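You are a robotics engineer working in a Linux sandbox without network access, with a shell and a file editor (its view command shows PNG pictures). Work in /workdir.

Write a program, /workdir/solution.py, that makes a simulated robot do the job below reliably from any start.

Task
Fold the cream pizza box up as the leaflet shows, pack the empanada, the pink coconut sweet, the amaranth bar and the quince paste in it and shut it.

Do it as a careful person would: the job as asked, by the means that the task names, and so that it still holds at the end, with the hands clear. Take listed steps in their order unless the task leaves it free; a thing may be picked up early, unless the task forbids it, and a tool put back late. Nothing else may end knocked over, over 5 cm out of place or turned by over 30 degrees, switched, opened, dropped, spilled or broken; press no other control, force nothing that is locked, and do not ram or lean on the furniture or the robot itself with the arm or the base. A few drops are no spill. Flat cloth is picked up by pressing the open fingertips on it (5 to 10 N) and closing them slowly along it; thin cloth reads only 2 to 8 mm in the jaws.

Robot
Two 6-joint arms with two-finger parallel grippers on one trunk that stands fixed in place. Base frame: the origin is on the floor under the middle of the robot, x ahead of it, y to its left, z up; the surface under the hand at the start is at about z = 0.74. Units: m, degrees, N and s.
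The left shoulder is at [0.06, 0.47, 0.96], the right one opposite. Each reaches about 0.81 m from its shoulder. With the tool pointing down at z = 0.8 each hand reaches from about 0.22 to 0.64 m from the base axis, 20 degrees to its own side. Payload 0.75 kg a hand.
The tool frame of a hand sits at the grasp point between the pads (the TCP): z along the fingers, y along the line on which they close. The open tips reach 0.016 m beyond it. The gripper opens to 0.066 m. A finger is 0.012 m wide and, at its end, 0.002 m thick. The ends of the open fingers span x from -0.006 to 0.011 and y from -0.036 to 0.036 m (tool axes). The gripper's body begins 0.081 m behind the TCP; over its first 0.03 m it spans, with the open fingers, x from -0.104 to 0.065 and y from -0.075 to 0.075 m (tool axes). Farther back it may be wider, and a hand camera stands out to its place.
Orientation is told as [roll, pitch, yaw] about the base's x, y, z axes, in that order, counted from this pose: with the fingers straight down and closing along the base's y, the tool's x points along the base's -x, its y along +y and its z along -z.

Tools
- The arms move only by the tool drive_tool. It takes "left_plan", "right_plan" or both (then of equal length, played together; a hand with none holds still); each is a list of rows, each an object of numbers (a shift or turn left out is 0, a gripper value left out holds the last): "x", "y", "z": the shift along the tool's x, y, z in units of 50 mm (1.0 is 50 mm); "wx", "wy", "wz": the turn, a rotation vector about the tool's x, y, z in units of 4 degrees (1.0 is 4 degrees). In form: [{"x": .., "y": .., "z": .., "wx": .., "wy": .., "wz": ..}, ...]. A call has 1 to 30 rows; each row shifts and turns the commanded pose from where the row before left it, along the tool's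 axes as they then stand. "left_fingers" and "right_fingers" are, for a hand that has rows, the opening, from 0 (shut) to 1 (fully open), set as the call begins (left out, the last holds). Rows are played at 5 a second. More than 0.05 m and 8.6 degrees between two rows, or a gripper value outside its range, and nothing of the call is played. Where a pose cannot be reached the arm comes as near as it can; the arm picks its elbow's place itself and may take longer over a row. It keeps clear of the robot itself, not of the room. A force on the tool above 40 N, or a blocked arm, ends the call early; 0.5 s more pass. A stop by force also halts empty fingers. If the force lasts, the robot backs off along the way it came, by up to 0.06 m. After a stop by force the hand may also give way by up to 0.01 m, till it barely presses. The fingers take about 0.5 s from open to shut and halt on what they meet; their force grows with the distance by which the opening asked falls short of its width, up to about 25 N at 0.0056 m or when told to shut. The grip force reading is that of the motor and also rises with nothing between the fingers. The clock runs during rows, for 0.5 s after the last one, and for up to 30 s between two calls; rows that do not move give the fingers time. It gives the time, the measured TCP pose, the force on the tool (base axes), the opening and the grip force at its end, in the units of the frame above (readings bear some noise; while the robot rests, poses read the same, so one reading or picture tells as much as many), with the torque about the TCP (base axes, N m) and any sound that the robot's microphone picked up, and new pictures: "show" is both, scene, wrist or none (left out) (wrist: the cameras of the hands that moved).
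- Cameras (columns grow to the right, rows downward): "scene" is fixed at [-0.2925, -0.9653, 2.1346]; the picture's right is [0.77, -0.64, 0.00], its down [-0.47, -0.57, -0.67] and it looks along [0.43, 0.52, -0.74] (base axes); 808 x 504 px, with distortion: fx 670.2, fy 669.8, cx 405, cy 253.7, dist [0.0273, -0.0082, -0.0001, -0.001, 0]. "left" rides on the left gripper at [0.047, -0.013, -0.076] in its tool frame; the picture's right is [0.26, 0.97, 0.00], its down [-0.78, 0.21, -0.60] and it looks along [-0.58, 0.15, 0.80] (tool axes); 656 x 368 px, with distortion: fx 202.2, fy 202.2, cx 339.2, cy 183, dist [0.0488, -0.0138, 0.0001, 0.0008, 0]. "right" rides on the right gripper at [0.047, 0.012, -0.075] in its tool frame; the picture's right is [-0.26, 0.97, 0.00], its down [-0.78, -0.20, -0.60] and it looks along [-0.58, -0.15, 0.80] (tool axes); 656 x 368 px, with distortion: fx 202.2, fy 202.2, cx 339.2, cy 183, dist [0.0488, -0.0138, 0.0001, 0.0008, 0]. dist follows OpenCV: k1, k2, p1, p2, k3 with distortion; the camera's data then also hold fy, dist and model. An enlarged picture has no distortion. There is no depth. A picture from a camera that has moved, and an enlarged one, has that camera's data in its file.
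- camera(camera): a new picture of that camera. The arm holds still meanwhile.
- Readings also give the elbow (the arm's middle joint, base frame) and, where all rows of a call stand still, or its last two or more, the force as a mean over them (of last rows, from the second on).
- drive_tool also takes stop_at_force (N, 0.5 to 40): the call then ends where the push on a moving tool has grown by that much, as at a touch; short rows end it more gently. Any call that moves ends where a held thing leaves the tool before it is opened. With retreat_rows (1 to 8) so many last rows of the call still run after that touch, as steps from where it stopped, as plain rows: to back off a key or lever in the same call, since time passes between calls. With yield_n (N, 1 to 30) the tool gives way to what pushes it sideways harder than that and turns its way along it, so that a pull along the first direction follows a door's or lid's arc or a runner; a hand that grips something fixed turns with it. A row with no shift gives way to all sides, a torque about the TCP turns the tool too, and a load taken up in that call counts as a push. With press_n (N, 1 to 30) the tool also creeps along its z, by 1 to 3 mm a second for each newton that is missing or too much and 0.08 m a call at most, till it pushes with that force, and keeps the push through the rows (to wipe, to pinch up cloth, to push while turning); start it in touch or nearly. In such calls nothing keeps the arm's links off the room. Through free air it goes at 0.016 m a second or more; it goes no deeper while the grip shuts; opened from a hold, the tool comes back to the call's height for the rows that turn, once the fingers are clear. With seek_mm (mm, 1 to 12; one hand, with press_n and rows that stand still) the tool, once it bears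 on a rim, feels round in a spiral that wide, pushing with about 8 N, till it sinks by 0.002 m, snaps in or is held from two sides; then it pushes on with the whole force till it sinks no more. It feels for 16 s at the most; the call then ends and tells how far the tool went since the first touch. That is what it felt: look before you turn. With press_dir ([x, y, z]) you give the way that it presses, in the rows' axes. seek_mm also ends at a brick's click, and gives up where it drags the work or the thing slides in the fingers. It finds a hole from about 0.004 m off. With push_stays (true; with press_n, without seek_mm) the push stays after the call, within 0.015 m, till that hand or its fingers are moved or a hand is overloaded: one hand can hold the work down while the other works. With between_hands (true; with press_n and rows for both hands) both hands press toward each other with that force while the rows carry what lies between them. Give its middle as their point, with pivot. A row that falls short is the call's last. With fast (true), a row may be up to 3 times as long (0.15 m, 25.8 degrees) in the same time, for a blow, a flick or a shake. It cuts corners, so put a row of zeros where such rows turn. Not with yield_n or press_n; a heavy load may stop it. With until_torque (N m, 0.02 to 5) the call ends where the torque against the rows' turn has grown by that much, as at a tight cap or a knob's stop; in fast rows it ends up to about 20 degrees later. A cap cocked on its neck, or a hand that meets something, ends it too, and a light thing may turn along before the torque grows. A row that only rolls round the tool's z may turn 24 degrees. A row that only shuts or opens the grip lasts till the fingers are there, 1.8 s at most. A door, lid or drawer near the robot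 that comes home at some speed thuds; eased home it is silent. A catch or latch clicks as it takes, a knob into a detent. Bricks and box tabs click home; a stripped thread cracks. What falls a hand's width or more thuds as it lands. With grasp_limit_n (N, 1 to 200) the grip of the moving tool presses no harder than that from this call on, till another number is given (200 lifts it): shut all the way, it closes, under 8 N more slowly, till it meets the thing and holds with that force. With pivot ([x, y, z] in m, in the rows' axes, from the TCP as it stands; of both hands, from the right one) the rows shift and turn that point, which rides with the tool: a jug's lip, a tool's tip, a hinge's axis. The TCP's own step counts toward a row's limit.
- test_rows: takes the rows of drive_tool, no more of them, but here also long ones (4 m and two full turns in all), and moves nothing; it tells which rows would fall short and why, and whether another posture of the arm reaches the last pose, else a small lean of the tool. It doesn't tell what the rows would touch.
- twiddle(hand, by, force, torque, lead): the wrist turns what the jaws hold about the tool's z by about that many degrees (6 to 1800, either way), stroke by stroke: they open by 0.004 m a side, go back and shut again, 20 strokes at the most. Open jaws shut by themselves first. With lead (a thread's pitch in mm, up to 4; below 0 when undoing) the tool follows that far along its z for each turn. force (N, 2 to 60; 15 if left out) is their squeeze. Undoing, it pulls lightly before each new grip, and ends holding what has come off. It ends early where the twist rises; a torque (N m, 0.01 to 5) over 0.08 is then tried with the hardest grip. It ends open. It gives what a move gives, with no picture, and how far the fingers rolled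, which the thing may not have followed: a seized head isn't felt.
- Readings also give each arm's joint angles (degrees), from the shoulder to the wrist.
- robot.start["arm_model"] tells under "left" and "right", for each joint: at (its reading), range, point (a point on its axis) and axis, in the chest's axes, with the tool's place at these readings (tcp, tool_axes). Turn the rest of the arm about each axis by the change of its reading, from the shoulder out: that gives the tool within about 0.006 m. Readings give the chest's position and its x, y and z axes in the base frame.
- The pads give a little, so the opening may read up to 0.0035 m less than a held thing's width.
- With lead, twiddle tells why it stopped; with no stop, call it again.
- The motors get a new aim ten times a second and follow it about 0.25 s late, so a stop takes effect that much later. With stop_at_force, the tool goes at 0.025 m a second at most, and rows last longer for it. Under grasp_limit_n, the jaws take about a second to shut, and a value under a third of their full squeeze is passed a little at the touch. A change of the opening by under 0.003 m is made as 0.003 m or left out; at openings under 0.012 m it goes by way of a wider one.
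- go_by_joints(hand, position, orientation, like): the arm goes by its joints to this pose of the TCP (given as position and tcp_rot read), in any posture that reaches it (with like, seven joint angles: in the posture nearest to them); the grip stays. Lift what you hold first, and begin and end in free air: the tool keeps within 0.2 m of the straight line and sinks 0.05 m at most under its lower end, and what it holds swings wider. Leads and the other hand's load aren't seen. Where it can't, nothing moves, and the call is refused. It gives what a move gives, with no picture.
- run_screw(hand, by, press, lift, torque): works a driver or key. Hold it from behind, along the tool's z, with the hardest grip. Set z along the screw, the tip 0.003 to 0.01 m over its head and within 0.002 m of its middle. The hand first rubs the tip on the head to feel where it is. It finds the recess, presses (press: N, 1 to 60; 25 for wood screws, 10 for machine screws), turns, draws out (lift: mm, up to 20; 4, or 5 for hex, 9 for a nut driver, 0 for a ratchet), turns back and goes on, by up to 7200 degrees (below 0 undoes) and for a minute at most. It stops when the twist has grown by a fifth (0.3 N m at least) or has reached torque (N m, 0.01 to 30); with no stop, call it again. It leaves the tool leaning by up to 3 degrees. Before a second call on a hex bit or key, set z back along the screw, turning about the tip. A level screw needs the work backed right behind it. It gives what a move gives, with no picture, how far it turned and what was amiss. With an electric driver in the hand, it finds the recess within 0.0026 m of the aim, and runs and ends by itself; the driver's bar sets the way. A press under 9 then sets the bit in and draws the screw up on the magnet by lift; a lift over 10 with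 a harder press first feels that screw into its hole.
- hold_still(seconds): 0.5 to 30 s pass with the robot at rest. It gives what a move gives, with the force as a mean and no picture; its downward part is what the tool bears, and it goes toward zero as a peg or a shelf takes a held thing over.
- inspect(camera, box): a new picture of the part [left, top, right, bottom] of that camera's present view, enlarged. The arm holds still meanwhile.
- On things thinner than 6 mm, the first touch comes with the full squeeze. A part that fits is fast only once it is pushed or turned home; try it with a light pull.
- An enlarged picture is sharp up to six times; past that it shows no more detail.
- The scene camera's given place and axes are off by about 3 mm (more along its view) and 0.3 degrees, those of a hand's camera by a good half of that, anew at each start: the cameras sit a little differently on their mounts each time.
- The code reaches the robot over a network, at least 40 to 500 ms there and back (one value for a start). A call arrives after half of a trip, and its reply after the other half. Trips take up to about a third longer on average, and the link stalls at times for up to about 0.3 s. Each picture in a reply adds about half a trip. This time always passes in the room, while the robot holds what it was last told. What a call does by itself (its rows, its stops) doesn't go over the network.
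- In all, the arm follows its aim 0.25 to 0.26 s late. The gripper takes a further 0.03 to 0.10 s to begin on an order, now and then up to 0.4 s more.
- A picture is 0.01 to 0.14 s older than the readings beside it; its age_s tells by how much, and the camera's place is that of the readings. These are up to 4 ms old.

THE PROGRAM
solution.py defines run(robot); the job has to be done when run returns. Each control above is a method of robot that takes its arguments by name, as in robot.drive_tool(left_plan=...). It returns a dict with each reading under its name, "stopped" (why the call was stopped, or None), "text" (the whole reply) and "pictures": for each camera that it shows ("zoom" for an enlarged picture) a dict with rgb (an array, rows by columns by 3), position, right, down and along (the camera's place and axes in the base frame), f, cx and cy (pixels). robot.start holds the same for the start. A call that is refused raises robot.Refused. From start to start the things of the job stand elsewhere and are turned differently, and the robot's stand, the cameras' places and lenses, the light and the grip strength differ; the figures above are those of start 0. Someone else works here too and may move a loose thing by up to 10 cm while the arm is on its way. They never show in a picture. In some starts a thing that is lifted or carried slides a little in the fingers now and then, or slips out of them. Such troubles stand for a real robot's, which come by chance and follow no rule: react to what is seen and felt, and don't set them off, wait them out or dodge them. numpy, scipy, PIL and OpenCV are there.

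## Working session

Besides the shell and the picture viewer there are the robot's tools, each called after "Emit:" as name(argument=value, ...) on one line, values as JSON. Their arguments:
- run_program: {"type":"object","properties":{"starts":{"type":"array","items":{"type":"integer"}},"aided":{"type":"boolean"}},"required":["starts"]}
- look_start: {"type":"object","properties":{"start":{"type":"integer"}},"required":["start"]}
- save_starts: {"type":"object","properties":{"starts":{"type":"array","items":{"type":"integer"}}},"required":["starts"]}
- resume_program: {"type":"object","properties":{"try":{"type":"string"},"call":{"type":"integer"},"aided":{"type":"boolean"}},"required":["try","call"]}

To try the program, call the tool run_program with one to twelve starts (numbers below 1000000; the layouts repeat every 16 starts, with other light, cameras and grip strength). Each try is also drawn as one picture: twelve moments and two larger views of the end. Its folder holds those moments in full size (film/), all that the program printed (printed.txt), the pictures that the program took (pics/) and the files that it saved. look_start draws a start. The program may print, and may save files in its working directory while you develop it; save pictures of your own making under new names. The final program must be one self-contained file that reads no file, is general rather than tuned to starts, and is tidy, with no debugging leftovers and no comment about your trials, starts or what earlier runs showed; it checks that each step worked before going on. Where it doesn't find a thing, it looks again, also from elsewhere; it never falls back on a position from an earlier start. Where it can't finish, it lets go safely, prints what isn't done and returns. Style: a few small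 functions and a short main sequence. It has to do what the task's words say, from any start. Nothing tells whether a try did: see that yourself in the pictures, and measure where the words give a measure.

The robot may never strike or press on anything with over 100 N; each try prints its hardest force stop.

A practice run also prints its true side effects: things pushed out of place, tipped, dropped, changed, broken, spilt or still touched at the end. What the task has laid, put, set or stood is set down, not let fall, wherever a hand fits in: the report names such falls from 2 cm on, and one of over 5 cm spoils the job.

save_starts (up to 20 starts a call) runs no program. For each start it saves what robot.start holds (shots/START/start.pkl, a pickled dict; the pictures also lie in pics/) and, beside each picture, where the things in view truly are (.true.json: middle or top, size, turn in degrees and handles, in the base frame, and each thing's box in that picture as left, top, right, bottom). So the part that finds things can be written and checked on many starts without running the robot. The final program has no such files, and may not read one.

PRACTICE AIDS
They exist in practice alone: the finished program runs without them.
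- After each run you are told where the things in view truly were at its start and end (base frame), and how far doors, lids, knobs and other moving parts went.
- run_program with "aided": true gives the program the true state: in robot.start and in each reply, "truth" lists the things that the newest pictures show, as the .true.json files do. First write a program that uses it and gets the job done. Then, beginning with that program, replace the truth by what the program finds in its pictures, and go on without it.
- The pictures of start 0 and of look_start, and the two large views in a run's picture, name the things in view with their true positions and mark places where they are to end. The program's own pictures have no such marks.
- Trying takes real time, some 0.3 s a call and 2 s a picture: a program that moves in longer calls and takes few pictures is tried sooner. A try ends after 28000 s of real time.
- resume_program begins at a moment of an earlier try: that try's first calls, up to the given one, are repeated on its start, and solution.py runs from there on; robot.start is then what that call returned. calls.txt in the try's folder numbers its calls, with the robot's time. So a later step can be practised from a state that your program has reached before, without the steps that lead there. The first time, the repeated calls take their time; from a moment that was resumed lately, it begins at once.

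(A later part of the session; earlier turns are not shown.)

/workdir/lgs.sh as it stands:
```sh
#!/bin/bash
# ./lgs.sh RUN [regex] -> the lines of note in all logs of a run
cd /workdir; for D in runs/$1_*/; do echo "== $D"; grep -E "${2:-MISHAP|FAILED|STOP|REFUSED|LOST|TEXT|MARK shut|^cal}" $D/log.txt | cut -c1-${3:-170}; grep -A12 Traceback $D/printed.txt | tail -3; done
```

```bash
cd /workdir && wc -l src/*.py && cat b.sh && ./lgs.sh 075 'MISHAP|FAILED|STOP|REFUSED|LOST|BLOCKED|^END' 220
```

```text
  101 src/1_base.py
  187 src/2_arm.py
   59 src/3_view.py
  257 src/4_box.py
  153 src/5_look.py
  426 src/6_fold.py
  198 src/7_food.py
  175 src/8_main.py
  155 src/dev.py
   10 src/x_crimp.py
   22 src/x_drag.py
   27 src/x_hold.py
   11 src/x_seat.py
    1 src/x_stop.py
 1782 total
#!/bin/bash
# ./b.sh [dev [extra.py]] -> solution.py
cd /workdir/src; F="$(ls [1-8]_*.py)"; [ -n "$1" ] && F="$F dev.py $2"; cat $F > ../solution.py; python3 -m py_compile ../solution.py; date +%T
== runs/075_start64/
MISHAP the right hand cannot reach there joints:163<move:239<crimp:897<bend:1393<fold_front_ears:1433 WT6 IW48 SL76 FL-10 BL68 SR74 FR-8 BR69
109 put  | LOST 0.31 [ 0 -2  1]
115 put  | LOST 0.27 [ 0 -1  0] WR+15
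  STOP put stopped in row 7 (right hand): the held thing left the tool; the comma
131 put  | LOST 0.32 [-1 -2  1]
139 missing  | LOST 0.30 [-1 -1  0]
END FW89 WT89 IW90 BW88 LID93 LF87 SL90 FL90 BL89 WL93 SR89 FR90 BR89 WR99
== runs/075_start65/
34 crimp:IW IW32 | LOST 0.12 [0 0 0] IW-9
  STOP roll_front stopped in row 2 (right hand): the held thing left the tool; the comma
END FW89 WT88 IW91 BW87 LID92 LF87 SL89 FL90 BL89 WL92 SR89 FR90 BR89 WR98
== runs/075_start66/
  STOP roll_front stopped in row 2 (right hand): the held thing left the tool; the comma
  STOP take stopped in row 4 (right hand): the held thing left the tool; the comma
END FW89 WT88 IW92 BW88 LID93 LF87 SL90 FL90 BL89 WL94 SR89 FR90 BR91 WR100
== runs/075_start67/
END FW89 WT88 IW92 BW88 LID93 LF87 SL89 FL90 BL90 WL95 SR89 FR90 BR90 WR97
== runs/075_start68/
END FW89 WT87 IW92 BW88 LID93 LF87 SL90 FL90 BL89 WL92 SR89 FR90 BR90 WR98
== runs/075_start69/
END FW89 WT88 IW91 BW88 LID93 LF87 SL90 FL90 BL89 WL93 SR89 FR90 BR89 WR101
== runs/075_start70/
END FW90 WT82 IW97 BW87 LID92 LF88 SL89 FL90 BL89 WL92 SR89 FR90 BR89 WR100
== runs/075_start71/
  STOP crimp:IW stopped in row 1 (right hand): the force on the tool passed its limit 
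MISHAP the right hand was stopped play:259<move:250<crimp:903<bend:1393<fold_front_ears:1433 IW16 SL77 FL-6 BL65 SR76 FR-14 BR67
END FW89 WT87 IW92 BW88 LID94 LF85 SL90 FL90 BL89 WL93 SR90 FR90 BR90 WR97
== runs/075_start72/
END FW89 WT88 IW91 BW88 LID93 LF86 SL89 FL90 BL90 WL92 SR89 FR90 BR90 WR98
== runs/075_start73/
  STOP level_front stopped in row 2 (right hand): the force on the tool passed its limit 
MISHAP the right hand was stopped play:259<move:250<level_front:1074<press_front:1065<fold_front:1448 FW90 WT78 IW101 SL89 FL90 BL62 SR89 FR90 BR65
95 put  | LOST 0.30 [ 2 -2  0] WT+9
101 put  | LOST 0.20 [ 1 -2  0] WT+9 WR+6
106 put  | LOST 0.20 [-1 -2  0] WT+9
113 put  | LOST 0.34 [ 1 -3  0] WT+9
END FW90 WT78 IW101 BW88 LID93 LF87 SL91 FL90 BL90 WL92 SR89 FR90 BR90 WR98
== runs/075_start74/
END FW89 WT88 IW91 BW88 LID94 LF86 SL91 FL90 BL87 WL92 SR90 FR90 BR90 WR98
== runs/075_start75/
  STOP roll_front stopped in row 2 (right hand): the held thing left the tool; the comma
  BLOCKED
END FW89 WT88 IW91 BW87 LID92 LF87 SL89 FL90 BL88 WL91 SR89 FR90 BR89 WR99
```

```bash
cd /workdir && cat src/1_base.py src/2_arm.py
```

```text
"""Fold the pizza box as its leaflet shows, pack the four sweets in it and shut it.

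Lengths are in mm and angles in degrees. A place on the box is (u, v, z): u across it, v from the
front wall toward the lid, z up from the table. The hand cameras first calibrate the arms on the flat
blank and then follow the box and its creases with a model of its panels.
"""
import re
from collections import namedtuple
from contextlib import suppress
from copy import deepcopy

import cv2
import numpy as np
from scipy.optimize import least_squares
from scipy.spatial.transform import Rotation

X, Y, Z = np.eye(3)
DOWN = np.diag([-1.0, 1.0, -1.0])
TIP = np.array([3.0, 0.0, 16.0])
TABLE = 740.0


class Mishap(Exception):
    """A step did not work out."""


def require(condition, otherwise):
    if not condition:
        raise Mishap(otherwise)


# ---------------------------------------------------------------- poses

def pose(p=(0, 0, 0), R=np.eye(3)):
    T = np.eye(4)
    T[:3, :3], T[:3, 3] = R, p
    return T


def turn(axis, angle=1.0):
    return cv2.Rodrigues(np.radians(np.asarray(axis, float) * angle))[0]


def about(point, axis, angle):
    R = turn(axis, angle)
    return pose(point - R @ point, R)


def rotation(R):
    return np.degrees(Rotation.from_matrix(R).as_rotvec())


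def twist(x):
    return pose(x[:3], turn(x[3:6]))


def untwist(T):
    return np.r_[T[:3, 3], rotation(T[:3, :3])]


def inv(T):
    return pose(-T[:3, :3].T @ T[:3, 3], T[:3, :3].T)


def apply(T, points):
    return np.asarray(points) @ T[:3, :3].T + T[:3, 3]


def blend(A, B, share):
    return A @ twist(share * untwist(inv(A) @ B))


def gap(A, B):
    """Distance and angle between two poses."""
    return np.linalg.norm(untwist(inv(A) @ B).reshape(2, 3), axis=1)


def up(T, height):
    return pose([0, 0, height]) @ T


def on_table(x, y, yaw=0.0):
    return pose([x, y, TABLE], turn(Z, yaw))


def heading(T):
    return np.degrees(np.arctan2(T[1, 0], T[0, 0]))


def cs(angle):
    return np.array([np.cos(np.radians(angle)), np.sin(np.radians(angle))])


def bearing(d):
    return np.degrees(np.arctan2(d[1], d[0]))


def unit(v):
    return v / np.maximum(np.linalg.norm(v, axis=-1, keepdims=True), 1e-9)


# ---------------------------------------------------------------- arms

class Arm:
    """One arm, with its calibration. Poses are where the tool truly is, not where it is read."""

    FRICTION = np.array([0.14, 0.47, 0.47, 0.14, 0.24, 0.15])
    FRICTION_PER_NM = np.array([0, 0.085, 0, 0, 0, 0])
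    SAG = np.array([0, -0.1, -0.1, 0, 0, 0])
    SAG_PER_NM = np.array([0, -0.17, -0.05, -0.3, -0.1, 0])
    GIVE_PER_NM = np.array([0.6, 0.23, 0.25, 1.5, 1.0, 1.5])

    def __init__(self, robot, hand):
        self.robot, self.hand, self.other = robot, hand, None
        self.side = 1 if hand == 'left' else -1
        model, chest = robot.start['arm_model'][hand], np.array(robot.start['chest position'])
        self.used = [i for i, (low, high) in enumerate(model['range']) if high > low]
        self.q0, self.axes = np.array(model['at'])[self.used], unit(np.array(model['axis'])[self.used])
        self.low, self.high = np.array(model['range'])[self.used].T
        self.pivots = 1000 * (np.array(model['point'])[self.used] + chest)
        self.tool = pose(1000 * (model['tcp'] + chest), Rotation.from_matrix(np.array(model['tool_axes']).T).as_matrix())
        self.offsets, self.base, self.mount, self.calibrated = np.zeros(6), np.eye(4), np.eye(4), False
        self.gains = np.ones(3)
        self.read(robot.start)
        self.aim, self.sent, self.way, self.heard = self.q, None, np.zeros(6), ''

    def chain(self, q):
        """The tool's pose, and each joint's place and axis."""
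        T, pivots, axes = np.eye(4), [], []
        for pivot, axis, angle in zip(self.pivots, self.axes, q - self.q0):
            pivots.append(apply(T, pivot))
            axes.append(T[:3, :3] @ axis)
            T = T @ about(pivot, axis, angle)
        return T @ self.tool, np.array(pivots), np.array(axes)

    def fk(self, q):
        return self.chain(q)[0]

    def jacobian(self, q):
        T, pivots, axes = self.chain(q)
        return T, np.vstack([np.cross(axes, T[:3, 3] - pivots).T / 1000, axes.T])

    def ik(self, goal, q):
        for _ in range(40):
            T, J = self.jacobian(q)
            error = np.r_[(goal[:3, 3] - T[:3, 3]) / 1000, np.radians(rotation(goal[:3, :3] @ T[:3, :3].T))]
            if np.abs(error).max() < 1e-6:
                break
            step = np.degrees(np.linalg.solve(J.T @ J + 1e-6 * np.eye(6), J.T @ error))
            q = np.clip(q + step * min(1, 17 / np.abs(step).max()), self.low, self.high)
        return q

    def true(self, q):
        return self.base @ self.fk(q + self.offsets)

    def joints(self, T, near=None):
        """Joint readings for a pose, by default in the usual elbow-up posture."""
        if near is None:
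            toward = bearing(T[:2, 3] - self.pivots[1, :2])
            spin = (self.side * (heading(-T) - toward) + 180) % 360 - 180
            near = np.array([-self.side * toward, 30, 70, 0, 80, spin])
        q = self.ik(inv(self.base) @ T, near + self.offsets) - self.offsets
        require(gap(self.true(q), T)[0] < 1, f'the {self.hand} hand cannot reach there')
        return q

    @property
    def T(self):
        return self.true(self.q)

    @property
    def goal(self):
        return self.true(self.aim)

    def tip(self, finger):
        """Where the tip of the finger on the tool's +y (1) or -y (-1) side is."""
        return apply(self.T, TIP + [0, finger * self.width / 2, 0])

    def read(self, reply):
        get = lambda name: np.array(reply[f'{self.hand}_{name}'])
        T = pose(1000 * get('position'), Rotation.from_euler('xyz', get('tcp_rot'), degrees=True).as_matrix() @ DOWN)
        self.q = self.ik(T, get('joint angles')[self.used])
        self.width = 1000 * float(get('grip_width'))

    def call(self, control, **arguments):
        """Use one of the robot's controls; tell why it was stopped, if it was. A stop resets both hands' commands."""
        try:
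            reply = getattr(self.robot, control)(**arguments)
        except self.robot.Refused as refusal:
            self.sent = None
            raise Mishap(f'a move of the {self.hand} hand was refused') from refusal
        self.read(reply)
        self.other.read(reply)
        self.heard += ' '.join(re.findall('heard.*', reply['text']))
        stopped = reply['stopped'] or ''.join(re.findall('out of reach', reply['text']))
        if stopped:
            self.sent = self.other.sent = None
        return stopped

    def send(self, T):
        """Set the commanded pose outright."""
        like = np.zeros(7)
        like[self.used] = self.ik(T, self.q)
        angles = Rotation.from_matrix(T[:3, :3] @ DOWN).as_euler('xyz', degrees=True)
        self.sent = None
        for _ in range(4):
            if not self.call('go_by_joints', hand=self.hand, position=(T[:3, 3] / 1000).tolist(),
                             orientation=angles.tolist(), like=like.tolist()):
                self.sent = T
                return
        raise Mishap(f'the {self.hand} hand is blocked')

    def torques(self, q):
        """What the arm's own weight asks of each joint, in N m."""
        T, pivots, axes = self.chain(q)
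        centres = np.vstack([(pivots[1:5] + pivots[2:]) / 2, apply(T, [-15, 0, -110])])
        weights = np.outer([0.8, 0.4, 0.4, 0.2, 0.7], -9.81 * Z)
        return np.array([np.cross(centres - pivots[j], weights)[max(j - 1, 0):].sum(0) @ axes[j] for j in range(6)]) / 1000

    def lead(self, q, push):
        """The command that brings the soft joints to q, pushing with a force there."""
        self.way = np.clip(self.way + (q - self.aim) / 0.06, -1, 1)
        self.aim, torques = q, self.torques(q)
        ahead = self.way * (self.FRICTION + self.FRICTION_PER_NM * np.abs(torques))
        if push is not None:
            J = self.jacobian(q)[1]
            upward = np.linalg.lstsq(J.T, ahead / self.GIVE_PER_NM, rcond=None)[0][2]
            ahead = ahead + self.GIVE_PER_NM * (J[:3].T @ (push - 0.6 * upward * Z))
        return self.fk(q + ahead + self.SAG + self.SAG_PER_NM * torques)

    def move(self, path, step=25, rate=6, grip=None, limit=None, push=None, rest=0):
        """Pass through the poses in rows of at most step mm and rate degrees, then rest for some rows."""
        if self.sent is None:
            self.aim, self.way = self.q, np.zeros(6)
            self.send(self.lead(self.q, None))
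        last, aim, joints = self.goal, self.aim, []
        for goal in path if isinstance(path, list) else [path]:
            count = max(1, int(np.ceil((gap(last, goal) / [step, rate]).max() - 1e-6)))
            for i in range(count):
                aim = self.joints(blend(last, goal, (i + 1) / count), aim)
                joints.append(aim)
            last = goal
        commands = [self.sent]
        for q in joints:
            start, T = commands[-1], self.lead(q, push)
            count = int(np.ceil(max(1, *gap(start, T) / [48, 8.3])))
            commands += [blend(start, T, (i + 1) / count) for i in range(count)]
        options = {} if grip is None else {f'{self.hand}_fingers': float(np.clip(grip / 66, 0, 1))}
        if limit is not None:
            options['grasp_limit_n'] = limit
        self.play(commands[1:] + commands[-1:] * rest, options)

    def play(self, commands, options):
        while commands:
            batch = commands[:30]
            steps = [untwist(inv(A) @ B) / [50, 50, 50, 4, 4, 4] for A, B in zip([self.sent] + batch, batch)]
            rows = [dict(zip(('x', 'y', 'z', 'wx', 'wy', 'wz'), step.tolist())) for step in steps]
            others = self.other.sent
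            stopped = self.call('drive_tool', **{f'{self.hand}_plan': rows}, **options)
            require(not stopped or 'left the tool' in stopped, f'the {self.hand} hand was stopped')
            self.sent = batch[-1]
            if stopped:
                row = re.search(r'row (\d+)', stopped)
                batch = batch[:max(int(row[1]), 1)] if row else batch
                if others is not None:
                    self.other.send(others)
                self.send(batch[-1])
            commands = commands[len(batch):]

    def travel(self, T, height=120, **options):
        """Rise till the tool is that high over the table, cross over and come down to T."""
        if gap(self.T, self.goal)[0] > 12:
            self.sent, self.aim = None, self.q
        start, end = (up(P, max(TABLE + height - P[2, 3], 0)) for P in (self.goal, T))
        first = self.joints(start, self.aim)
        last = self.joints(end)
        if start[2, 3] > self.goal[2, 3] + 1 and options:
            self.move(start)
        count = int(np.ceil(max(np.abs(last - first).max() / 10, 1)))
        self.move([self.true(q) for q in np.linspace(first, last, count + 1)] + [T], step=30, rate=7, **options)

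    def wait(self, seconds):
        require(not self.call('hold_still', seconds=seconds), 'a hand is pressing too hard')

    def view(self):
        picture = self.robot.camera(camera=self.hand)['pictures'][self.hand]
        return View(picture, self.gains, self.T @ inv(self.fk(self.q)), self.mount)
```

```bash
cd /workdir && cat src/3_view.py src/4_box.py
```

```text
# ---------------------------------------------------------------- pictures

WOOD = np.array([1.0, 0.77, 0.585])


def white_balance(views):
    """Gains that give the wooden table its standard colour, from pictures of it with the blank on it."""
    ground, colours = np.stack(np.meshgrid(np.arange(290, 590, 4.0), np.arange(-140, 400, 4.0), [TABLE]), -1)[:, :, 0], []
    for view in views:
        pixels = view.project(ground)
        colour, ahead = view.sample(view.raw, pixels), apply(inv(view.T), ground)[..., 2] > 25
        colours.append(colour[ahead & (view.sample(view.clear, pixels) > 0.99) & (colour.max(-1) < 245) & (colour[..., 0] > 50)])
    colours = np.vstack(colours)
    require(len(colours) > 1000, 'the table is not seen')
    colours /= colours[:, :1]
    blue, split = colours[:, 2], np.median(colours[:, 2])
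    for _ in range(8):
        split = (np.median(blue[blue < split]) + np.median(blue[blue >= split])) / 2
    return WOOD / np.median(colours[blue < split], axis=0)


class View:
    """A picture, with its camera's corrected pose and a measure of how much each pixel looks like card."""

    def __init__(self, picture, gains, correction=np.eye(4), mount=np.eye(4)):
        axes = Rotation.from_matrix(np.array([picture[k] for k in ('right', 'down', 'along')]).T).as_matrix()
        self.read = pose(1000 * np.array(picture['position']), axes)
        self.T = correction @ self.read @ mount
        self.focal = np.array([picture['f'], picture.get('fy', picture['f'])])
        self.centre = np.array([picture['cx'], picture['cy']])
        self.distortion = picture.get('dist', np.zeros(5))
        self.raw = cv2.GaussianBlur(picture['rgb'].astype(np.float32), (0, 0), 0.6)
        self.balance(gains)

    def balance(self, gains):
        self.rgb = (self.raw * gains).astype(np.float32)
        red, blue = self.rgb[..., 0], self.rgb[..., 2]
        self.card = blue - 0.5 * red
        self.light = cv2.GaussianBlur(red, (0, 0), 4) + 20
        robot = (red < np.where(blue > 0.72 * red, 0.42, 0.3) * np.percentile(red, 95)).astype(np.uint8)
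        robot = cv2.morphologyEx(robot, cv2.MORPH_OPEN, np.ones((5, 5)))
        self.clear = 1 - cv2.dilate(robot, np.ones((7, 7))).astype(np.float32)

    def project(self, points):
        local = apply(inv(self.T), points)
        x, y = np.moveaxis(local[..., :2] / np.maximum(local[..., 2:], 1), -1, 0)
        k1, k2, p1, p2 = self.distortion[:4]
        r = np.minimum(x * x + y * y, 4.5)
        scale = 1 + k1 * r + k2 * r * r
        x, y = x * scale + 2 * p1 * x * y + p2 * (r + 2 * x * x), y * scale + 2 * p2 * x * y + p1 * (r + 2 * y * y)
        return np.stack([x, y], -1) * self.focal + self.centre

    @staticmethod
    def sample(image, pixels):
        flat = np.clip(pixels, -9, 9999).reshape(-1, pixels.shape[-2], 2).astype(np.float32)
        values = cv2.remap(image, flat, None, cv2.INTER_LINEAR) if len(flat) else np.zeros(0)
        return values.reshape(pixels.shape[:-1] + image.shape[2:])


# ---------------------------------------------------------------- the box

def mirrored(half):
    return half + [(-u, v) for u, v in reversed(half)]


def list_panels():
    """Each panel of the flat blank: its parent, a point on its crease, its outward bearing and its outline."""
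    panels = {
        'floor': (None, (0, 0), 0, mirrored([(81.5, -86.5), (81.5, 86.7)])),
        'front wall': ('floor', (0, -86.5), -90, mirrored([(82.6, -135.6), (82.6, -86.5)])),
        'wall top': ('front wall', (0, -135.6), -90, mirrored([(78.7, -142.4), (78.7, -135.6)])),
        'inner wall': ('wall top', (0, -142.4), -90, mirrored(
            [(28, -190.8), (28, -193.8), (61, -193.8), (61, -190.8), (75.5, -190.8), (78.7, -142.4)])),
        'back wall': ('floor', (0, 86.7), 90, mirrored([(81.5, 86.7), (81.5, 135.6)])),
        'lid': ('back wall', (0, 135.6), 90, mirrored([(77.3, 135.6), (77.3, 299)])),
        'flap': ('lid', (0, 299), 90, mirrored([(72.3, 299), (60.9, 339.2)])),
    }
    for name, s in (('left', -1), ('right', 1)):
        out, side = 90 - 90 * s, f'{name} side'
        placed = lambda outline: [(s * u, v) for u, v in outline[::s]]
        panels[side] = ('floor', (s * 81.5, 0), out, placed([(81.5, -83.2), (130.7, -83.2), (130.7, 83.2), (81.5, 83.2)]))
        panels[f'{name} front ear'] = (side, (s * 106, -83.2), -90, placed(
            [(84.5, -83.2), (84.5, -144.2), (118.6, -144.2), (128.7, -123.5), (128.7, -83.2)]))
        panels[f'{name} back ear'] = (side, (s * 106, 83.2), 90, placed(
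            [(84.5, 83.2), (128.7, 83.2), (128.7, 119), (118.6, 138.6), (84.5, 138.6)]))
        panels[f'{name} wing'] = ('lid', (s * 77.3, 217), out, placed(
            [(77.3, 140.2), (88, 143.8), (98, 152.2), (109, 168), (118, 186), (118, 275), (77.3, 291.5)]))
    return panels


PANELS = list_panels()
NAMES = list(PANELS)
PARENTS = [NAMES.index(parent) if parent else -1 for parent, *_ in PANELS.values()]
CREASES = [(np.r_[point, 1.5], np.cross(np.r_[cs(out), 0], Z)) for _, point, out, _ in PANELS.values()]


def draw_blank():
    blank = np.full((1400, 1400), -1, np.int16)
    for i, (*_, outline) in enumerate(PANELS.values()):
        cv2.fillPoly(blank, [np.round(2 * np.array(outline) + 700).astype(np.int32)], i)
    return blank


BLANK = draw_blank()


def panel_at(points):
    """Which panel holds these points of the flat blank; -1 for none."""
    cells = np.clip(np.round(2 * points[..., :2] + 700), 0, 1399).astype(int)
    return BLANK[cells[..., 1], cells[..., 0]]


def list_edges():
    """Short pieces of the outlines: panel, middle, half the piece, outward normal, and the crease it lies on or 0."""
    edges = []
    for i, (*_, outline) in enumerate(PANELS.values()):
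        corners = np.c_[outline, np.full(len(outline), 1.5)]
        for a, b in zip(corners, np.roll(corners, -1, axis=0)):
            count, out = round(np.linalg.norm(b - a) / 11), np.cross(unit(b - a), Z)
            for k in range(count):
                middle = a + (b - a) * (k + 0.5) / count
                j = panel_at(middle + 1.2 * out)
                crease = max(i, j) if j >= 0 and PARENTS[max(i, j)] == min(i, j) else 0
                edges.append((i, middle, (b - a) / count / 2, out, crease))
    return [np.array(column) for column in zip(*edges)]


EDGES = list_edges()


OFFSETS = np.arange(-40, 40.1, 0.5)
Fit = namedtuple('Fit', 'score found spread support')


class Box:
    """What is believed about the box: its pose, each crease's angle, the doubt about that angle,
    its slack, by which it may change between two looks, which panels are being worked on and what it holds."""

    def __init__(self, T):
        self.T, self.angles, self.working, self.contents = T, np.zeros(len(NAMES)), [], set()
        self.doubts, self.slacks = np.full(len(NAMES), 0.3), np.zeros(len(NAMES))

    def __getitem__(self, name):
        return self.angles[NAMES.index(name)]

    def copy(self):
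        return deepcopy(self)

    def adopt(self, other):
        self.T, self.angles, self.doubts = on_table(*other.T[:2, 3], heading(other.T)), other.angles, other.doubts

    def expect(self, name, angle=None, doubt=10, slack=2):
        i = NAMES.index(name)
        self.angles[i], self.doubts[i], self.slacks[i] = self.angles[i] if angle is None else angle, doubt, slack

    def frames(self):
        """For each panel, the pose that takes its points from the flat blank to where they are."""
        frames = [self.T]
        for parent, crease, angle in zip(PARENTS[1:], CREASES[1:], self.angles[1:]):
            frames.append(frames[parent] @ about(*crease, angle))
        return np.array(frames)

    def depths(self, eye, rays):
        """How far each ray from the eye goes till it meets each panel."""
        depths = []
        for i, frame in enumerate(self.frames()):
            start, along = apply(inv(frame), eye), rays @ frame[:3, :3]
            depth = (1.5 - start[2]) / np.where(np.abs(along[:, 2]) < 1e-6, 1e-6, along[:, 2])
            depths.append(np.where((depth > 0) & (panel_at(start + depth[:, None] * along) == i), depth, np.inf))
        return np.array(depths).T

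    def outline(self, eye):
        """The pieces of edge seen from the eye: panel, middle, half the piece, outward direction, and
        whether card gives way to something else there (1), the reverse (-1), or only the shade changes (0)."""
        panel, middle, half, out, crease = EDGES
        frames = self.frames()[panel]
        half, out = (np.einsum('nij,nj->ni', frames[:, :3, :3], v) for v in (half, out))
        middle = np.einsum('nij,nj->ni', frames[:, :3, :3], middle) + frames[:, :3, 3]
        ray = unit(middle - eye)
        slant = -(ray * frames[:, :3, 2]).sum(1)
        facing = np.sign(slant)[:, None] * frames[:, :3, 2]
        cut = (crease == 0) & ((ray * out).sum(1) < -0.25)
        across = unit(np.cross(half, ray))
        across *= np.sign((across * (out - cut[:, None] * facing)).sum(1))[:, None]
        inset = np.where((crease > 0) & (slant > 0), 1.5 * np.tan(np.radians(self.angles[crease].clip(0, 110)) / 2), 0)
        near = middle + 1.5 * facing - inset[:, None] * out
        others = np.arange(len(NAMES)) != panel[:, None]
        front = np.where(others, self.depths(eye, unit(near - eye)), np.inf).min(1)
        seen = front > np.linalg.norm(near - eye, axis=1) - 1
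        backed = np.isfinite(np.where(others, self.depths(eye, unit(middle + 3.5 * across - eye)), np.inf).min(1))
        faces = seen & (cut | (np.abs(slant) > 0.15)) & ((crease == 0) | (self.angles[crease] > 35))
        rims = seen & cut & backed & (self.angles[panel] > 10)
        kind = np.where(cut | ~backed, 1, 0)
        return [np.concatenate([a[faces], b[rims]]) for a, b in zip(
            (panel, near, half, across, kind), (panel, middle - 1.5 * facing, half, across, -kind))]

    def motions(self, panel, points):
        """How points on the panels move per mm or degree of the pose and of each crease."""
        frames, motions = self.frames(), np.zeros((len(panel), 6 + len(NAMES), 3))
        motions[:, :3] = self.T[:3, :3].T
        motions[:, 3:6] = np.radians(np.cross(self.T[:3, :3].T, (points - self.T[:3, 3])[:, None]))
        while panel.any():
            for i in set(panel) - {0}:
                pivot, axis = apply(frames[i], CREASES[i][0]), frames[i][:3, :3] @ CREASES[i][1]
                motions[panel == i, 6 + i] = np.radians(np.cross(axis, points[panel == i] - pivot))
            panel = np.take(PARENTS, panel).clip(0)
        return motions

    def evidence(self, view):
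        """For each piece of edge in view: the log odds of its lying at each offset across itself, how the
        offset changes with the pose and the angles, its panel and its kind."""
        pieces = self.outline(view.T[:3, 3])
        pixel = view.project(pieces[1])
        along = view.project(pieces[1] + pieces[2]) - pixel
        keep = (np.abs(pixel / view.rgb.shape[1::-1] - 0.5) < 0.53).all(1) & (np.linalg.norm(along, axis=1) > 1.2)
        keep &= apply(inv(view.T), pieces[1])[:, 2] > 25
        panel, middle, _, across, kind, pixel, along = (a[keep] for a in (*pieces, pixel, along))
        normal = unit(along[:, ::-1] * [1, -1])
        normal *= np.sign(((view.project(middle + across) - pixel) * normal).sum(1))[:, None]
        spots = (pixel[:, None, None] + np.linspace(-0.8, 0.8, 5)[:, None, None] * along[:, None, None]
                 + OFFSETS[:, None] * normal[:, None, None])
        reach = 1.1 * normal[:, None, None]
        step = (view.sample(view.card, spots - reach) - view.sample(view.card, spots + reach)).mean(1)
        step /= view.sample(view.light, spots).mean(1) + 1
        step = np.where(kind[:, None] == 0, 0.6 * np.abs(step), kind[:, None] * step)
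        odds = np.log(0.4 + (np.maximum(step, 0) / 0.045) ** 2) * np.where(kind == 0, 0.4, 1)[:, None]
        odds *= view.sample(view.clear, spots).min(1) > 0.99
        moved = view.project(middle[:, None] + 0.1 * self.motions(panel, middle)) - pixel[:, None]
        return odds, (moved * normal[:, None]).sum(2) / 0.1, panel, kind

    def track(self, views, play, blurs=(1, 0.4, 0.1)):
        """Fit the pose, which may be off by play (three shifts, three turns), and the angles to pictures."""
        doubts, change = np.r_[play, self.doubts], np.zeros(6 + len(NAMES))
        for blur in blurs:
            odds, slopes, panel, kind = (np.concatenate(a) for a in zip(*[self.evidence(view) for view in views]))
            if len(odds) < 8:
                return Fit(-99, 0, np.diag(np.square(play)), np.zeros(len(NAMES)))
            step = scan(odds, slopes, -change, doubts, blur)
            step, weights, information = polish(odds, slopes, -change, doubts, blur, step)
            self.T, self.angles, change = self.T @ twist(step), self.angles + step[6:], change + step
        spread, at = np.linalg.inv(information), odds[np.arange(len(odds)), cell(slopes @ step)]
        self.doubts = np.sqrt(np.diag(spread))[6:]
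        counted = (at != 0) & (kind != 0)
        hits, pieces = (np.bincount(panel[counted], w[counted], len(NAMES)) for w in (weights > 0.25, np.ones(len(at))))
        score = rate(odds, slopes, step[None], np.ones(len(odds)))[0] - surprise(change, doubts)
        return Fit(score, hits.sum() / (pieces.sum() + 4), spread[:6, :6], hits / (pieces + 2))

    def searched(self, view, reach, turns):
        """A copy, moved to where its silhouette best fits the card seen on the table."""
        def grid(half):
            steps = np.arange(-half, half + 1, 4.0)
            return np.stack([*np.meshgrid(steps, steps), np.zeros((len(steps),) * 2)], -1)

        eye, size = view.T[:3, 3], 400
        ground = grid(size) + self.T[:3, 3]
        shape = np.isfinite(self.depths(eye, unit(ground.reshape(-1, 3) - eye))).any(1).reshape(ground.shape[:2])
        around = cv2.dilate(shape.astype(np.uint8), np.ones((13, 13))) - shape
        template = (shape / shape.sum() - around / around.sum()).astype(np.float32)
        like_card = np.clip((view.card / view.light - 0.17) / 0.08, -1, 1) * view.clear
        ground = grid(size + reach) + self.T[:3, 3]
        table = view.sample(like_card, view.project(ground)) * (apply(inv(view.T), ground)[..., 2] > 25)
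        fits = []
        for yaw in range(-turns, turns + 1, 3):
            turned = cv2.warpAffine(template, cv2.getRotationMatrix2D((size / 4, size / 4), -yaw, 1), template.shape)
            _, best, _, cell = cv2.minMaxLoc(cv2.matchTemplate(table, turned, cv2.TM_CCORR))
            fits.append((best, yaw, *(self.T[:2, 3] + 4 * np.array(cell) - reach)))
        _, yaw, x, y = max(fits)
        moved = self.copy()
        moved.T = on_table(x, y, heading(self.T) + yaw)
        return moved


def cell(offsets):
    return np.clip(np.round((offsets - OFFSETS[0]) * 2), 0, len(OFFSETS) - 1).astype(int)


def surprise(change, doubts):
    return 3 * np.log1p((change / doubts) ** 2 / 5).sum(-1)


def rate(odds, slopes, trials, widths):
    """How well trial changes of state lay the edges where the picture has them, each edge blurred by a width."""
    rows, levels = np.arange(len(odds)), 0.9 * 1.5 ** np.arange(7)
    blurred = np.array([cv2.GaussianBlur(np.exp(odds), (0, 1), 2 * level) for level in levels])
    table = np.log(blurred[np.abs(np.log(widths[:, None] / levels)).argmin(1), rows]).clip(None, 2.2)
    table[:, [0, -1]] = 0
    return 0.5 * table[rows, cell(trials @ slopes.T)].sum(1)


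def scan(odds, slopes, prior, doubts, blur):
    """Try out places on the table, then each crease's angle in turn, allowing for what is not settled yet."""
    change, loose = np.zeros(len(doubts)), doubts * blur
    creases = [[i] for i in range(6, len(doubts)) if np.abs(slopes[:, i] * doubts[i]).max() > 1]
    for group in [[0, 1, 5]] + creases:
        grid = np.stack(np.meshgrid(*[np.linspace(-3, 3, 91 if len(group) == 1 else 21)] * len(group)), -1)
        trials = np.tile(change, (grid.size // len(group), 1))
        trials[:, group] += grid.reshape(-1, len(group)) * doubts[group] * max(blur, 0.4)
        loose[group] *= 0.12
        widths = np.sqrt(((slopes * loose) ** 2).sum(1) + 0.8)
        change = trials[(rate(odds, slopes, trials, widths) - surprise(trials - prior, doubts)).argmax()]
    return change


def polish(odds, slopes, prior, doubts, blur, change):
    """Settle all of the state together on the nearest edges. Also gives each edge's weight and the information."""
    tilt = np.linalg.norm((slopes * doubts * blur)[:, 2:5], axis=1)
    for share in (1, 0.7, 0.5, 0.3, 0.2, 0.1, 0, 0):
        width, miss = (1 + share * (1.5 + tilt))[:, None], OFFSETS - (slopes @ change)[:, None]
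        belief = (np.exp(odds) - 1.2).clip(0, 400) * np.exp(-0.5 * (miss / width) ** 2) / (5 * width)
        belief /= belief.sum(1, keepdims=True) + 1.5
        information = slopes.T @ (slopes * belief.sum(1)[:, None]) / 2 + np.diag(doubts ** -2.0)
        pull = slopes.T @ (belief * miss).sum(1) / 2 + (prior - change) / doubts ** 2
        change = change + np.linalg.solve(information, pull)
    return change, belief.sum(1), information
```

```bash
cd /workdir && cat src/5_look.py src/7_food.py
```

```text
# ---------------------------------------------------------------- looking

# Postures for calibration, as arguments of post(): spread so that every joint's error shows.
STANCES = {
    'left': [(390, 20, 140, 135, 35, 90), (370, 180, 140, 45, 40, 60), (400, 190, 110, 45, 40, 30),
             (300, 320, 80, 90, 40, 30), (370, 120, 110, -135, 35, 30), (370, 230, 80, 135, 15, -30),
             (410, 250, 80, 0, 35, -60), (420, 290, 140, 90, 40, -90), (300, 140, 80, -90, 40, -90)],
    'right': [(360, 90, 140, -90, 40, -90), (360, -40, 80, -45, 40, 0), (390, -200, 110, -90, 40, 30),
              (340, -20, 80, 135, 15, 30), (420, 10, 110, -135, 35, 60), (430, 70, 80, -90, 40, 60),
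              (360, 0, 140, -45, 40, 60), (300, -60, 80, 0, 25, 90), (430, -60, 80, 180, 35, 90)]}


def post(T, u, v, z, toward, lean, look=None):
    """Tool pose with the middle between the tips at (u, v, z) of T, the wrist leaning toward one bearing
    and the camera looking toward another, by default the same."""
    R = turn(Z, toward) @ turn(Y, lean) @ turn(Z, 0 if look is None else look - toward) @ DOWN
    return T @ pose(np.array([u, v, z + 6 * np.sin(np.radians(lean))]) - R @ TIP, R)


def park(arm):
    """Move a hand out of the other's way, with its camera on the working place."""
    arm.travel(post(on_table(320, 20 + 270 * arm.side), 0, 0, 240, 100 * arm.side, 30, -70 * arm.side), grip=66)


def sight(arm, q, view, blank):
    """Fit the blank closely to a picture. If it is plainly seen, give the joints, the camera in the tool's frame,
    and the blank in the camera's frame with its spread."""
    fit = blank.track([view], [3, 3, 3, 1, 1, 1])
    if fit.found > 0.6 and np.trace(fit.spread[:3, :3]) < 8:
        return q, inv(arm.fk(q)) @ view.read, inv(view.T) @ blank.T, fit.spread
    return None


def adjust(arm, box, place, play, sights):
    """Fit the arm's joint offsets, its base, its camera's seat and the blank, which is within play of a place,
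    to the sights; tell how many of them agree."""
    require(len(sights) >= 4, f'the {arm.hand} camera does not make out the blank')
    shoulder = pose(arm.pivots[1])
    doubts = np.r_[[3] * 6, 5, 5, 5, 0.35, 0.35, 0.35, 1.5, 1.5, 1.5, 0.2, 0.2, 0.2, play, play, play / 4]
    floor = np.diag([0.25, 0.25, 0.25, 0.07, 0.07, 0.07]) ** 2

    def misfit(x):
        arm.offsets, arm.base, arm.mount = x[:6], shoulder @ twist(x[6:12]) @ inv(shoulder), twist(x[12:18])
        box.T = place @ pose([x[18], x[19], 0], turn(Z, x[20]))
        errors = [np.linalg.solve(np.linalg.cholesky(spread + floor),
                                  untwist(inv(arm.true(q) @ camera @ arm.mount @ blank) @ box.T))
                  for q, camera, blank, spread in sights]
        return np.concatenate(errors + [x / doubts])

    x = np.zeros(len(doubts))
    for loss in ('soft_l1', 'cauchy'):
        x = least_squares(misfit, x, x_scale=doubts, loss=loss).x
    errors = np.sqrt((misfit(x)[:-len(doubts)].reshape(-1, 6) ** 2).mean(1))
    return (errors < 2).sum()


def calibrate(arm, box, play, least=6):
    """Calibrate an arm and its camera on the flat blank, whose place is known to within play."""
    arm.offsets, arm.base, arm.mount, arm.calibrated, shots, sights = np.zeros(6), np.eye(4), np.eye(4), False, [], []
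    for stance in STANCES[arm.hand]:
        arm.travel(post(on_table(0, 0), *stance), 100, grip=66)
        shots.append((arm.q, arm.view()))
    arm.gains = white_balance([view for _, view in shots])
    for q, view in shots:
        view.balance(arm.gains)
        anywhere = play > 5 and not sights
        blank = box.searched(view, *((240, 180) if anywhere else (60, 12)))
        blank.track([view], [8, 8, 8, 3, 3, 3])
        sights += filter(None, [sight(arm, q, view, blank)])
        if anywhere and sights:
            box.adopt(blank)
    place = box.T
    adjust(arm, box, place, play, sights)
    for q, view in shots:
        view.T = arm.true(q) @ inv(arm.fk(q)) @ view.read @ arm.mount
    sights = list(filter(None, [sight(arm, q, view, box.copy()) for q, view in shots]))
    require(adjust(arm, box, place, play, sights) >= least, f'the pictures of the {arm.hand} camera do not agree')
    arm.calibrated = True


def perceive(arm, box):
    """The share of the box's edges that both hand cameras find, and the state of the box that fits them best."""
    def fitted(start, shift, blurs=(1, 0.4, 0.1), cost=0):
        seen = start.copy()
        fit = seen.track(views, [shift, shift, 0.8, 0.2, 0.2, shift / 3], blurs)
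        return fit.score - cost, fit, seen

    views, prior = [each.view() for each in (arm, arm.other) if each.calibrated], box.copy()
    prior.doubts = np.minimum(np.hypot(box.doubts, box.slacks), np.maximum(box.doubts, 5.5))
    best = lambda results: max(results, key=lambda result: result[0])
    score, fit, seen = best([fitted(prior, 2.5), fitted(prior, 8, cost=2)])
    if fit.found < 0.5:
        moved = [prior.searched(view, 120, 36) for view in views]
        score, fit, seen = best([(score, fit, seen)] + [fitted(start, 8, cost=12) for start in moved])
    for i in [i for i in map(NAMES.index, box.working) if box.doubts[i] >= 6 and fit.support[i] < 0.35]:
        results, start = [(score, fit, seen)], seen.copy()
        start.doubts = prior.doubts.copy()
        for start.angles[i] in np.arange(0, min(box.angles[i] + 80, 170), 18):
            start.doubts[i] = 7
            results.append(fitted(start, 2, (1, 0.2), cost=4))
        score, fit, seen = best(results)
    return fit.found, seen


def look(arm, box):
    """Bring the belief about the box up to date; tell whether it was found."""
    found, seen = perceive(arm, box)
    if found > 0.35:
        box.adopt(seen)
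    return found > 0.35


def find(arm, box):
    """Look for the box from high up, from several places."""
    for name in box.working:
        box.expect(name, doubt=12)
    for x, y, toward, lean, looking in ((350, 120, 120, 15, -20), (330, 200, 90, 25, -60), (300, 50, 160, 20, 30)):
        arm.travel(post(on_table(x, 20 + y * arm.side), 0, 0, 240, toward * arm.side, lean, looking * arm.side), 240, grip=66)
        if look(arm, box):
            return
    raise Mishap('the box cannot be found')


def approach(arm, box, goal, height=110, **options):
    """Go to goal() from above, having seen from there that the box is still in its place."""
    for _ in range(3):
        T = goal()
        arm.travel(up(T, max(TABLE + height - T[2, 3], 0)), height, **options)
        if not look(arm, box):
            inspect(arm, box, height + 40)
        if gap(T, goal())[0] < 15:
            return arm.move(goal())
    raise Mishap('the box does not keep its place')


def inspect(arm, box, height=110):
    """Rise and see what has come of the work; rise further if the box is not made out."""
    for rise in (max(TABLE + height - arm.goal[2, 3], 0), 50):
        arm.move(up(arm.goal, rise))
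        if look(arm, box):
            return
    raise Mishap('the box is not where it was')


def confirm(arm, box):
    """Look from too near to measure well: keep the belief unless the box has plainly been moved."""
    found, seen = perceive(arm, box)
    if (gap(box.T, seen.T) < (11, 4)).all():
        return found > 0.15
    if found > 0.35:
        box.adopt(seen)
    return found > 0.35

# ---------------------------------------------------------------- the food

def oblong(length, width):
    return np.array([(1, 1), (-1, 1), (-1, -1), (1, -1)]) * [length / 2, width / 2]


def arc(radii, span, y=0):
    return np.array([cs(angle) * radii + [0, y] for angle in range(0, span + 1, 15)])


# A tint is (red - green, green - blue) / red. Where the quince paste mirrors a lamp it is as pink as the sweet,
# and only its dark rim tells them apart.
TINTS = {'brown': [(0.19, 0.32), (0.28, 0.3), (0.33, 0.34)], 'yellow': [(0.11, 0.22), (0.16, 0.245)],
         'red': [(0.2, -0.11), (0.28, -0.15), (0.3, -0.06), (0.38, -0.04), (0.46, -0.02), (0.54, 0.02), (0.66, 0.07)],
         'wood and card': [(0.14, 0.17), (0.18, 0.19), (0.24, 0.19), (0.04, 0.05), (0.1, 0.1)]}
# Plain is the score of a plain sighting. The place is in the box; the hand's lean keeps it within reach.
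Food = namedtuple('Food', 'name top symmetry colour dark plain place lean')
FOODS = [Food('empanada', arc([39.5, 37], 180, -18.5), 360, 'brown', None, 0.45, (-31, 35), 18),
         Food('amaranth bar', oblong(70, 36), 180, 'yellow', None, 0.25, (32, 38), 18),
         Food('pink coconut sweet', arc([23, 23], 345), 1, 'red', False, 0.55, (-27, -36), 8),
         Food('quince paste', oblong(50, 36), 180, 'red', True, 0.6, (32, -35), 8)]
BOARD = 9
LOOKOUTS = [(350, -290, 210, 180, 10, 0), (470, -290, 190, 180, 10, 0), (400, -200, 170, -90, 18, 90),
            (340, -260, 200, -60, 8, -40), (400, -60, 150, -90, 18, 90)]


def likeness(view, food, ground):
    """For points of a 2 mm grid, the chance that the picture shows this food there."""
    pixels = view.project(ground)
    seen = view.sample(view.clear, pixels) * (apply(inv(view.T), ground)[..., 2] > 25)
    red, green, blue = cv2.split(view.sample(cv2.GaussianBlur(view.rgb, (0, 0), 1), pixels))
    tint = np.stack([red - green, green - blue], -1) / (red[..., None] + 2)
    near = {colour: np.exp(-np.min([((tint - own) ** 2).sum(-1) for own in tints], axis=0) / 0.0015)
            for colour, tints in TINTS.items()}
    chance = seen * near[food.colour] / (sum(near.values()) + 1e-4)
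    if food.dark is not None:
        chance *= (cv2.blur(chance * (tint[..., 0] > 0.47), (25, 25)) > 0.02) == food.dark
    return chance.astype(np.float32)


def spot(view, food, near, reach):
    """How plainly the food is seen within reach of a point and on its level, and the pose of its underside."""
    steps = np.arange(-reach - 50, reach + 51, 2.0)
    table = likeness(view, food, np.stack([*np.meshgrid(steps, steps), np.full((len(steps),) * 2, 14)], -1) + near)
    fits = []
    for yaw in range(0, food.symmetry, 4):
        corners = np.round(8 * food.top @ turn(Z, yaw)[:2, :2].T + 400).astype(np.int32)
        shape = cv2.fillConvexPoly(np.zeros((51, 51), np.uint8), corners, 1, shift=4)
        around = cv2.dilate(shape, np.ones((13, 13))) - shape
        template = shape / shape.sum() - 1.5 * around / around.sum()
        _, best, _, cell = cv2.minMaxLoc(cv2.matchTemplate(table, template.astype(np.float32), cv2.TM_CCORR))
        fits.append((best, 2 * cell[0] - reach, 2 * cell[1] - reach, yaw))
    best, x, y, yaw = max(fits)
    return best, pose(near + [x, y, 0], turn(Z, yaw))


def locate(view, food, near, reach):
    """The food's pose, if it is fairly well seen just where it was expected or plainly seen within reach of that."""
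    score, T = spot(view, food, near, 24)
    if score > 0.6 * food.plain and np.linalg.norm(T[:3, 3] - near) < 12:
        return T
    score, T = spot(view, food, near, reach)
    return T if score > food.plain else None


def grasp(food, T, ahead):
    """Tool pose that takes the food across its width, with the camera looking roughly along a bearing."""
    look = 0 if cs(heading(T) - ahead)[0] > 0 else 180
    return post(T, 0, 0, 4.5, look + 180, food.lean, look)


def hover(arm, food):
    """Find the food and stop above it, where it is seen to lie still; give its pose, or None."""
    for lookout in LOOKOUTS * 2:
        arm.travel(post(on_table(0, 0), *lookout), 130, grip=66)
        T, ahead = locate(arm.view(), food, np.array([450, -210, TABLE + BOARD]), 280), 30
        for _ in range(3):
            if T is None:
                break
            goal = grasp(food, T, ahead)
            arm.travel(up(goal, 55), 90)
            T, ahead = locate(arm.view(), food, T[:3, 3], 120), heading(-goal)
            if T is not None and gap(grasp(food, T, ahead), goal)[0] < 15:
                return T
    return None


def holding(arm):
    return 12 < arm.width < 58


def take(arm, food, T, margin):
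    """Feel with the open fingers for the level that the food lies on and take it gently; give the pose
    in which it was taken, or None if something is under a fingertip."""
    goal = grasp(food, T, heading(-arm.goal))
    arm.move([up(goal, 35), up(goal, 18)], step=8, grip=np.ptp(food.top[:, 1]) + margin, rest=1)
    for height in range(14, -11, -4):
        before = arm.T[2, 3]
        arm.move(up(goal, height), rest=1)
        if arm.T[2, 3] > max(before - 1.5, arm.goal[2, 3] + 2):
            break
    if arm.T[2, 3] > goal[2, 3] + 2:
        return arm.move(up(goal, 55), step=8)
    if arm.T[2, 3] < goal[2, 3] - 7:
        goal = up(goal @ pose([-4, 0, 0]), -7.5)
    arm.move(goal, rest=1)
    arm.move(goal, grip=0, limit=4, rest=7)
    arm.move(up(goal, 30), step=8)
    return goal


def set_down(arm, T):
    """Lower the hand, let go and draw back; tell whether it held something till then."""
    arm.move(up(T, 10), step=10)
    arm.move(T, step=3, rest=1)
    held = holding(arm)
    arm.move(T, grip=arm.width + 8, rest=3)
    arm.move([T @ pose([0, 0, -30]), up(T @ pose([0, 0, -30]), 45)], step=10)
    return held


def seat(box, food, z=3):
    return box.T @ pose([*food.place, z], turn(Z, 90))


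def put(arm, box, food):
    """Carry the food low up to the box, lift it over the front wall, see how it sits in the fingers and set it down."""
    at = lambda z, v=food.place[1]: grasp(food, seat(box, food, z) @ pose((v - food.place[1]) * X), heading(box.T) + 90)
    if confirm(arm, box) and apply(inv(box.T), arm.T[:3, 3])[1] < -140:
        path = [at(39, -145), at(62, -140), at(62)]
    else:
        path = [up(arm.goal, at(62)[2, 3] - arm.goal[2, 3]), at(62)]
    if holding(arm):
        arm.move(path, step=18)
        require(confirm(arm, box), 'the box is not where it was')
        arm.move(at(62), step=18)
    if holding(arm):
        above = seat(box, food, 62)[:3, 3]
        seen = locate(arm.view(), food, above, 24)
        slip = np.zeros(3) if seen is None else (seen[:3, 3] - above - (arm.T - arm.goal)[:3, 3]) * [1, 1, 0]
        shift = pose(-unit(slip) * max(np.linalg.norm(slip) - 7, 0))
        arm.move(shift @ at(62))
        if set_down(arm, shift @ at(3)):
            box.contents.add(food.name)


def well_placed(box, food, T):
    """Whether food with this pose lies in the box, clear of the wings, the flap and the places of the food to come."""
    outline = lambda each, T: apply(inv(box.T) @ T, np.insert(each.top, 2, 0, axis=1))[:, :2].astype(np.float32)
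    to_come = [each for each in FOODS if each is not food and each.name not in box.contents]
    overlaps = [cv2.intersectConvexConvex(outline(food, T), outline(each, seat(box, each)))[0] for each in to_come]
    u, v = outline(food, T).T
    return np.abs(u).max() < 72 and -70 < v.min() and v.max() < 88 and sum(overlaps) < 30


def packed(view, box, food):
    T = locate(view, food, seat(box, food)[:3, 3], 110)
    return T is not None and well_placed(box, food, T)


def missing(arm, box, foods):
    """Which of these foods are not seen to be packed from any of several places."""
    for stance in ((0, -20, 140, -90, 8, 90), (35, -35, 90, -90, 8, 90), (-30, 0, 110, -90, 18, 90)):
        if foods:
            arm.travel(post(box.T, *stance), grip=66)
            require(confirm(arm, box), 'the box is not where it was')
            view = arm.view()
            foods = [food for food in foods if not packed(view, box, food)]
    return foods


def carry(arm, box, food, taken):
    """Put the food into the box, or else back where it was taken."""
    box.contents.discard(food.name)
    try:
        put(arm, box, food)
    except Mishap:
        if holding(arm):
            arm.travel(up(taken, 30), 90)
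            set_down(arm, taken)
        raise


def pack_one(arm, box, food):
    """Move the food until it is seen to be packed, or is felt to be set down in the box and seen nowhere else."""
    for margin in (24, 24, 14, 10, 10):
        T = hover(arm, food)
        if T is None:
            return require(food.name in box.contents, f'the {food.name} cannot be found')
        if well_placed(box, food, T):
            return box.contents.add(food.name)
        taken = take(arm, food, T, margin)
        if taken is not None:
            carry(arm, box, food, taken)
            if food.name in box.contents and (packed(arm.view(), box, food) or not missing(arm, box, [food])):
                return
    raise Mishap(f'the {food.name} is not in the box')
```

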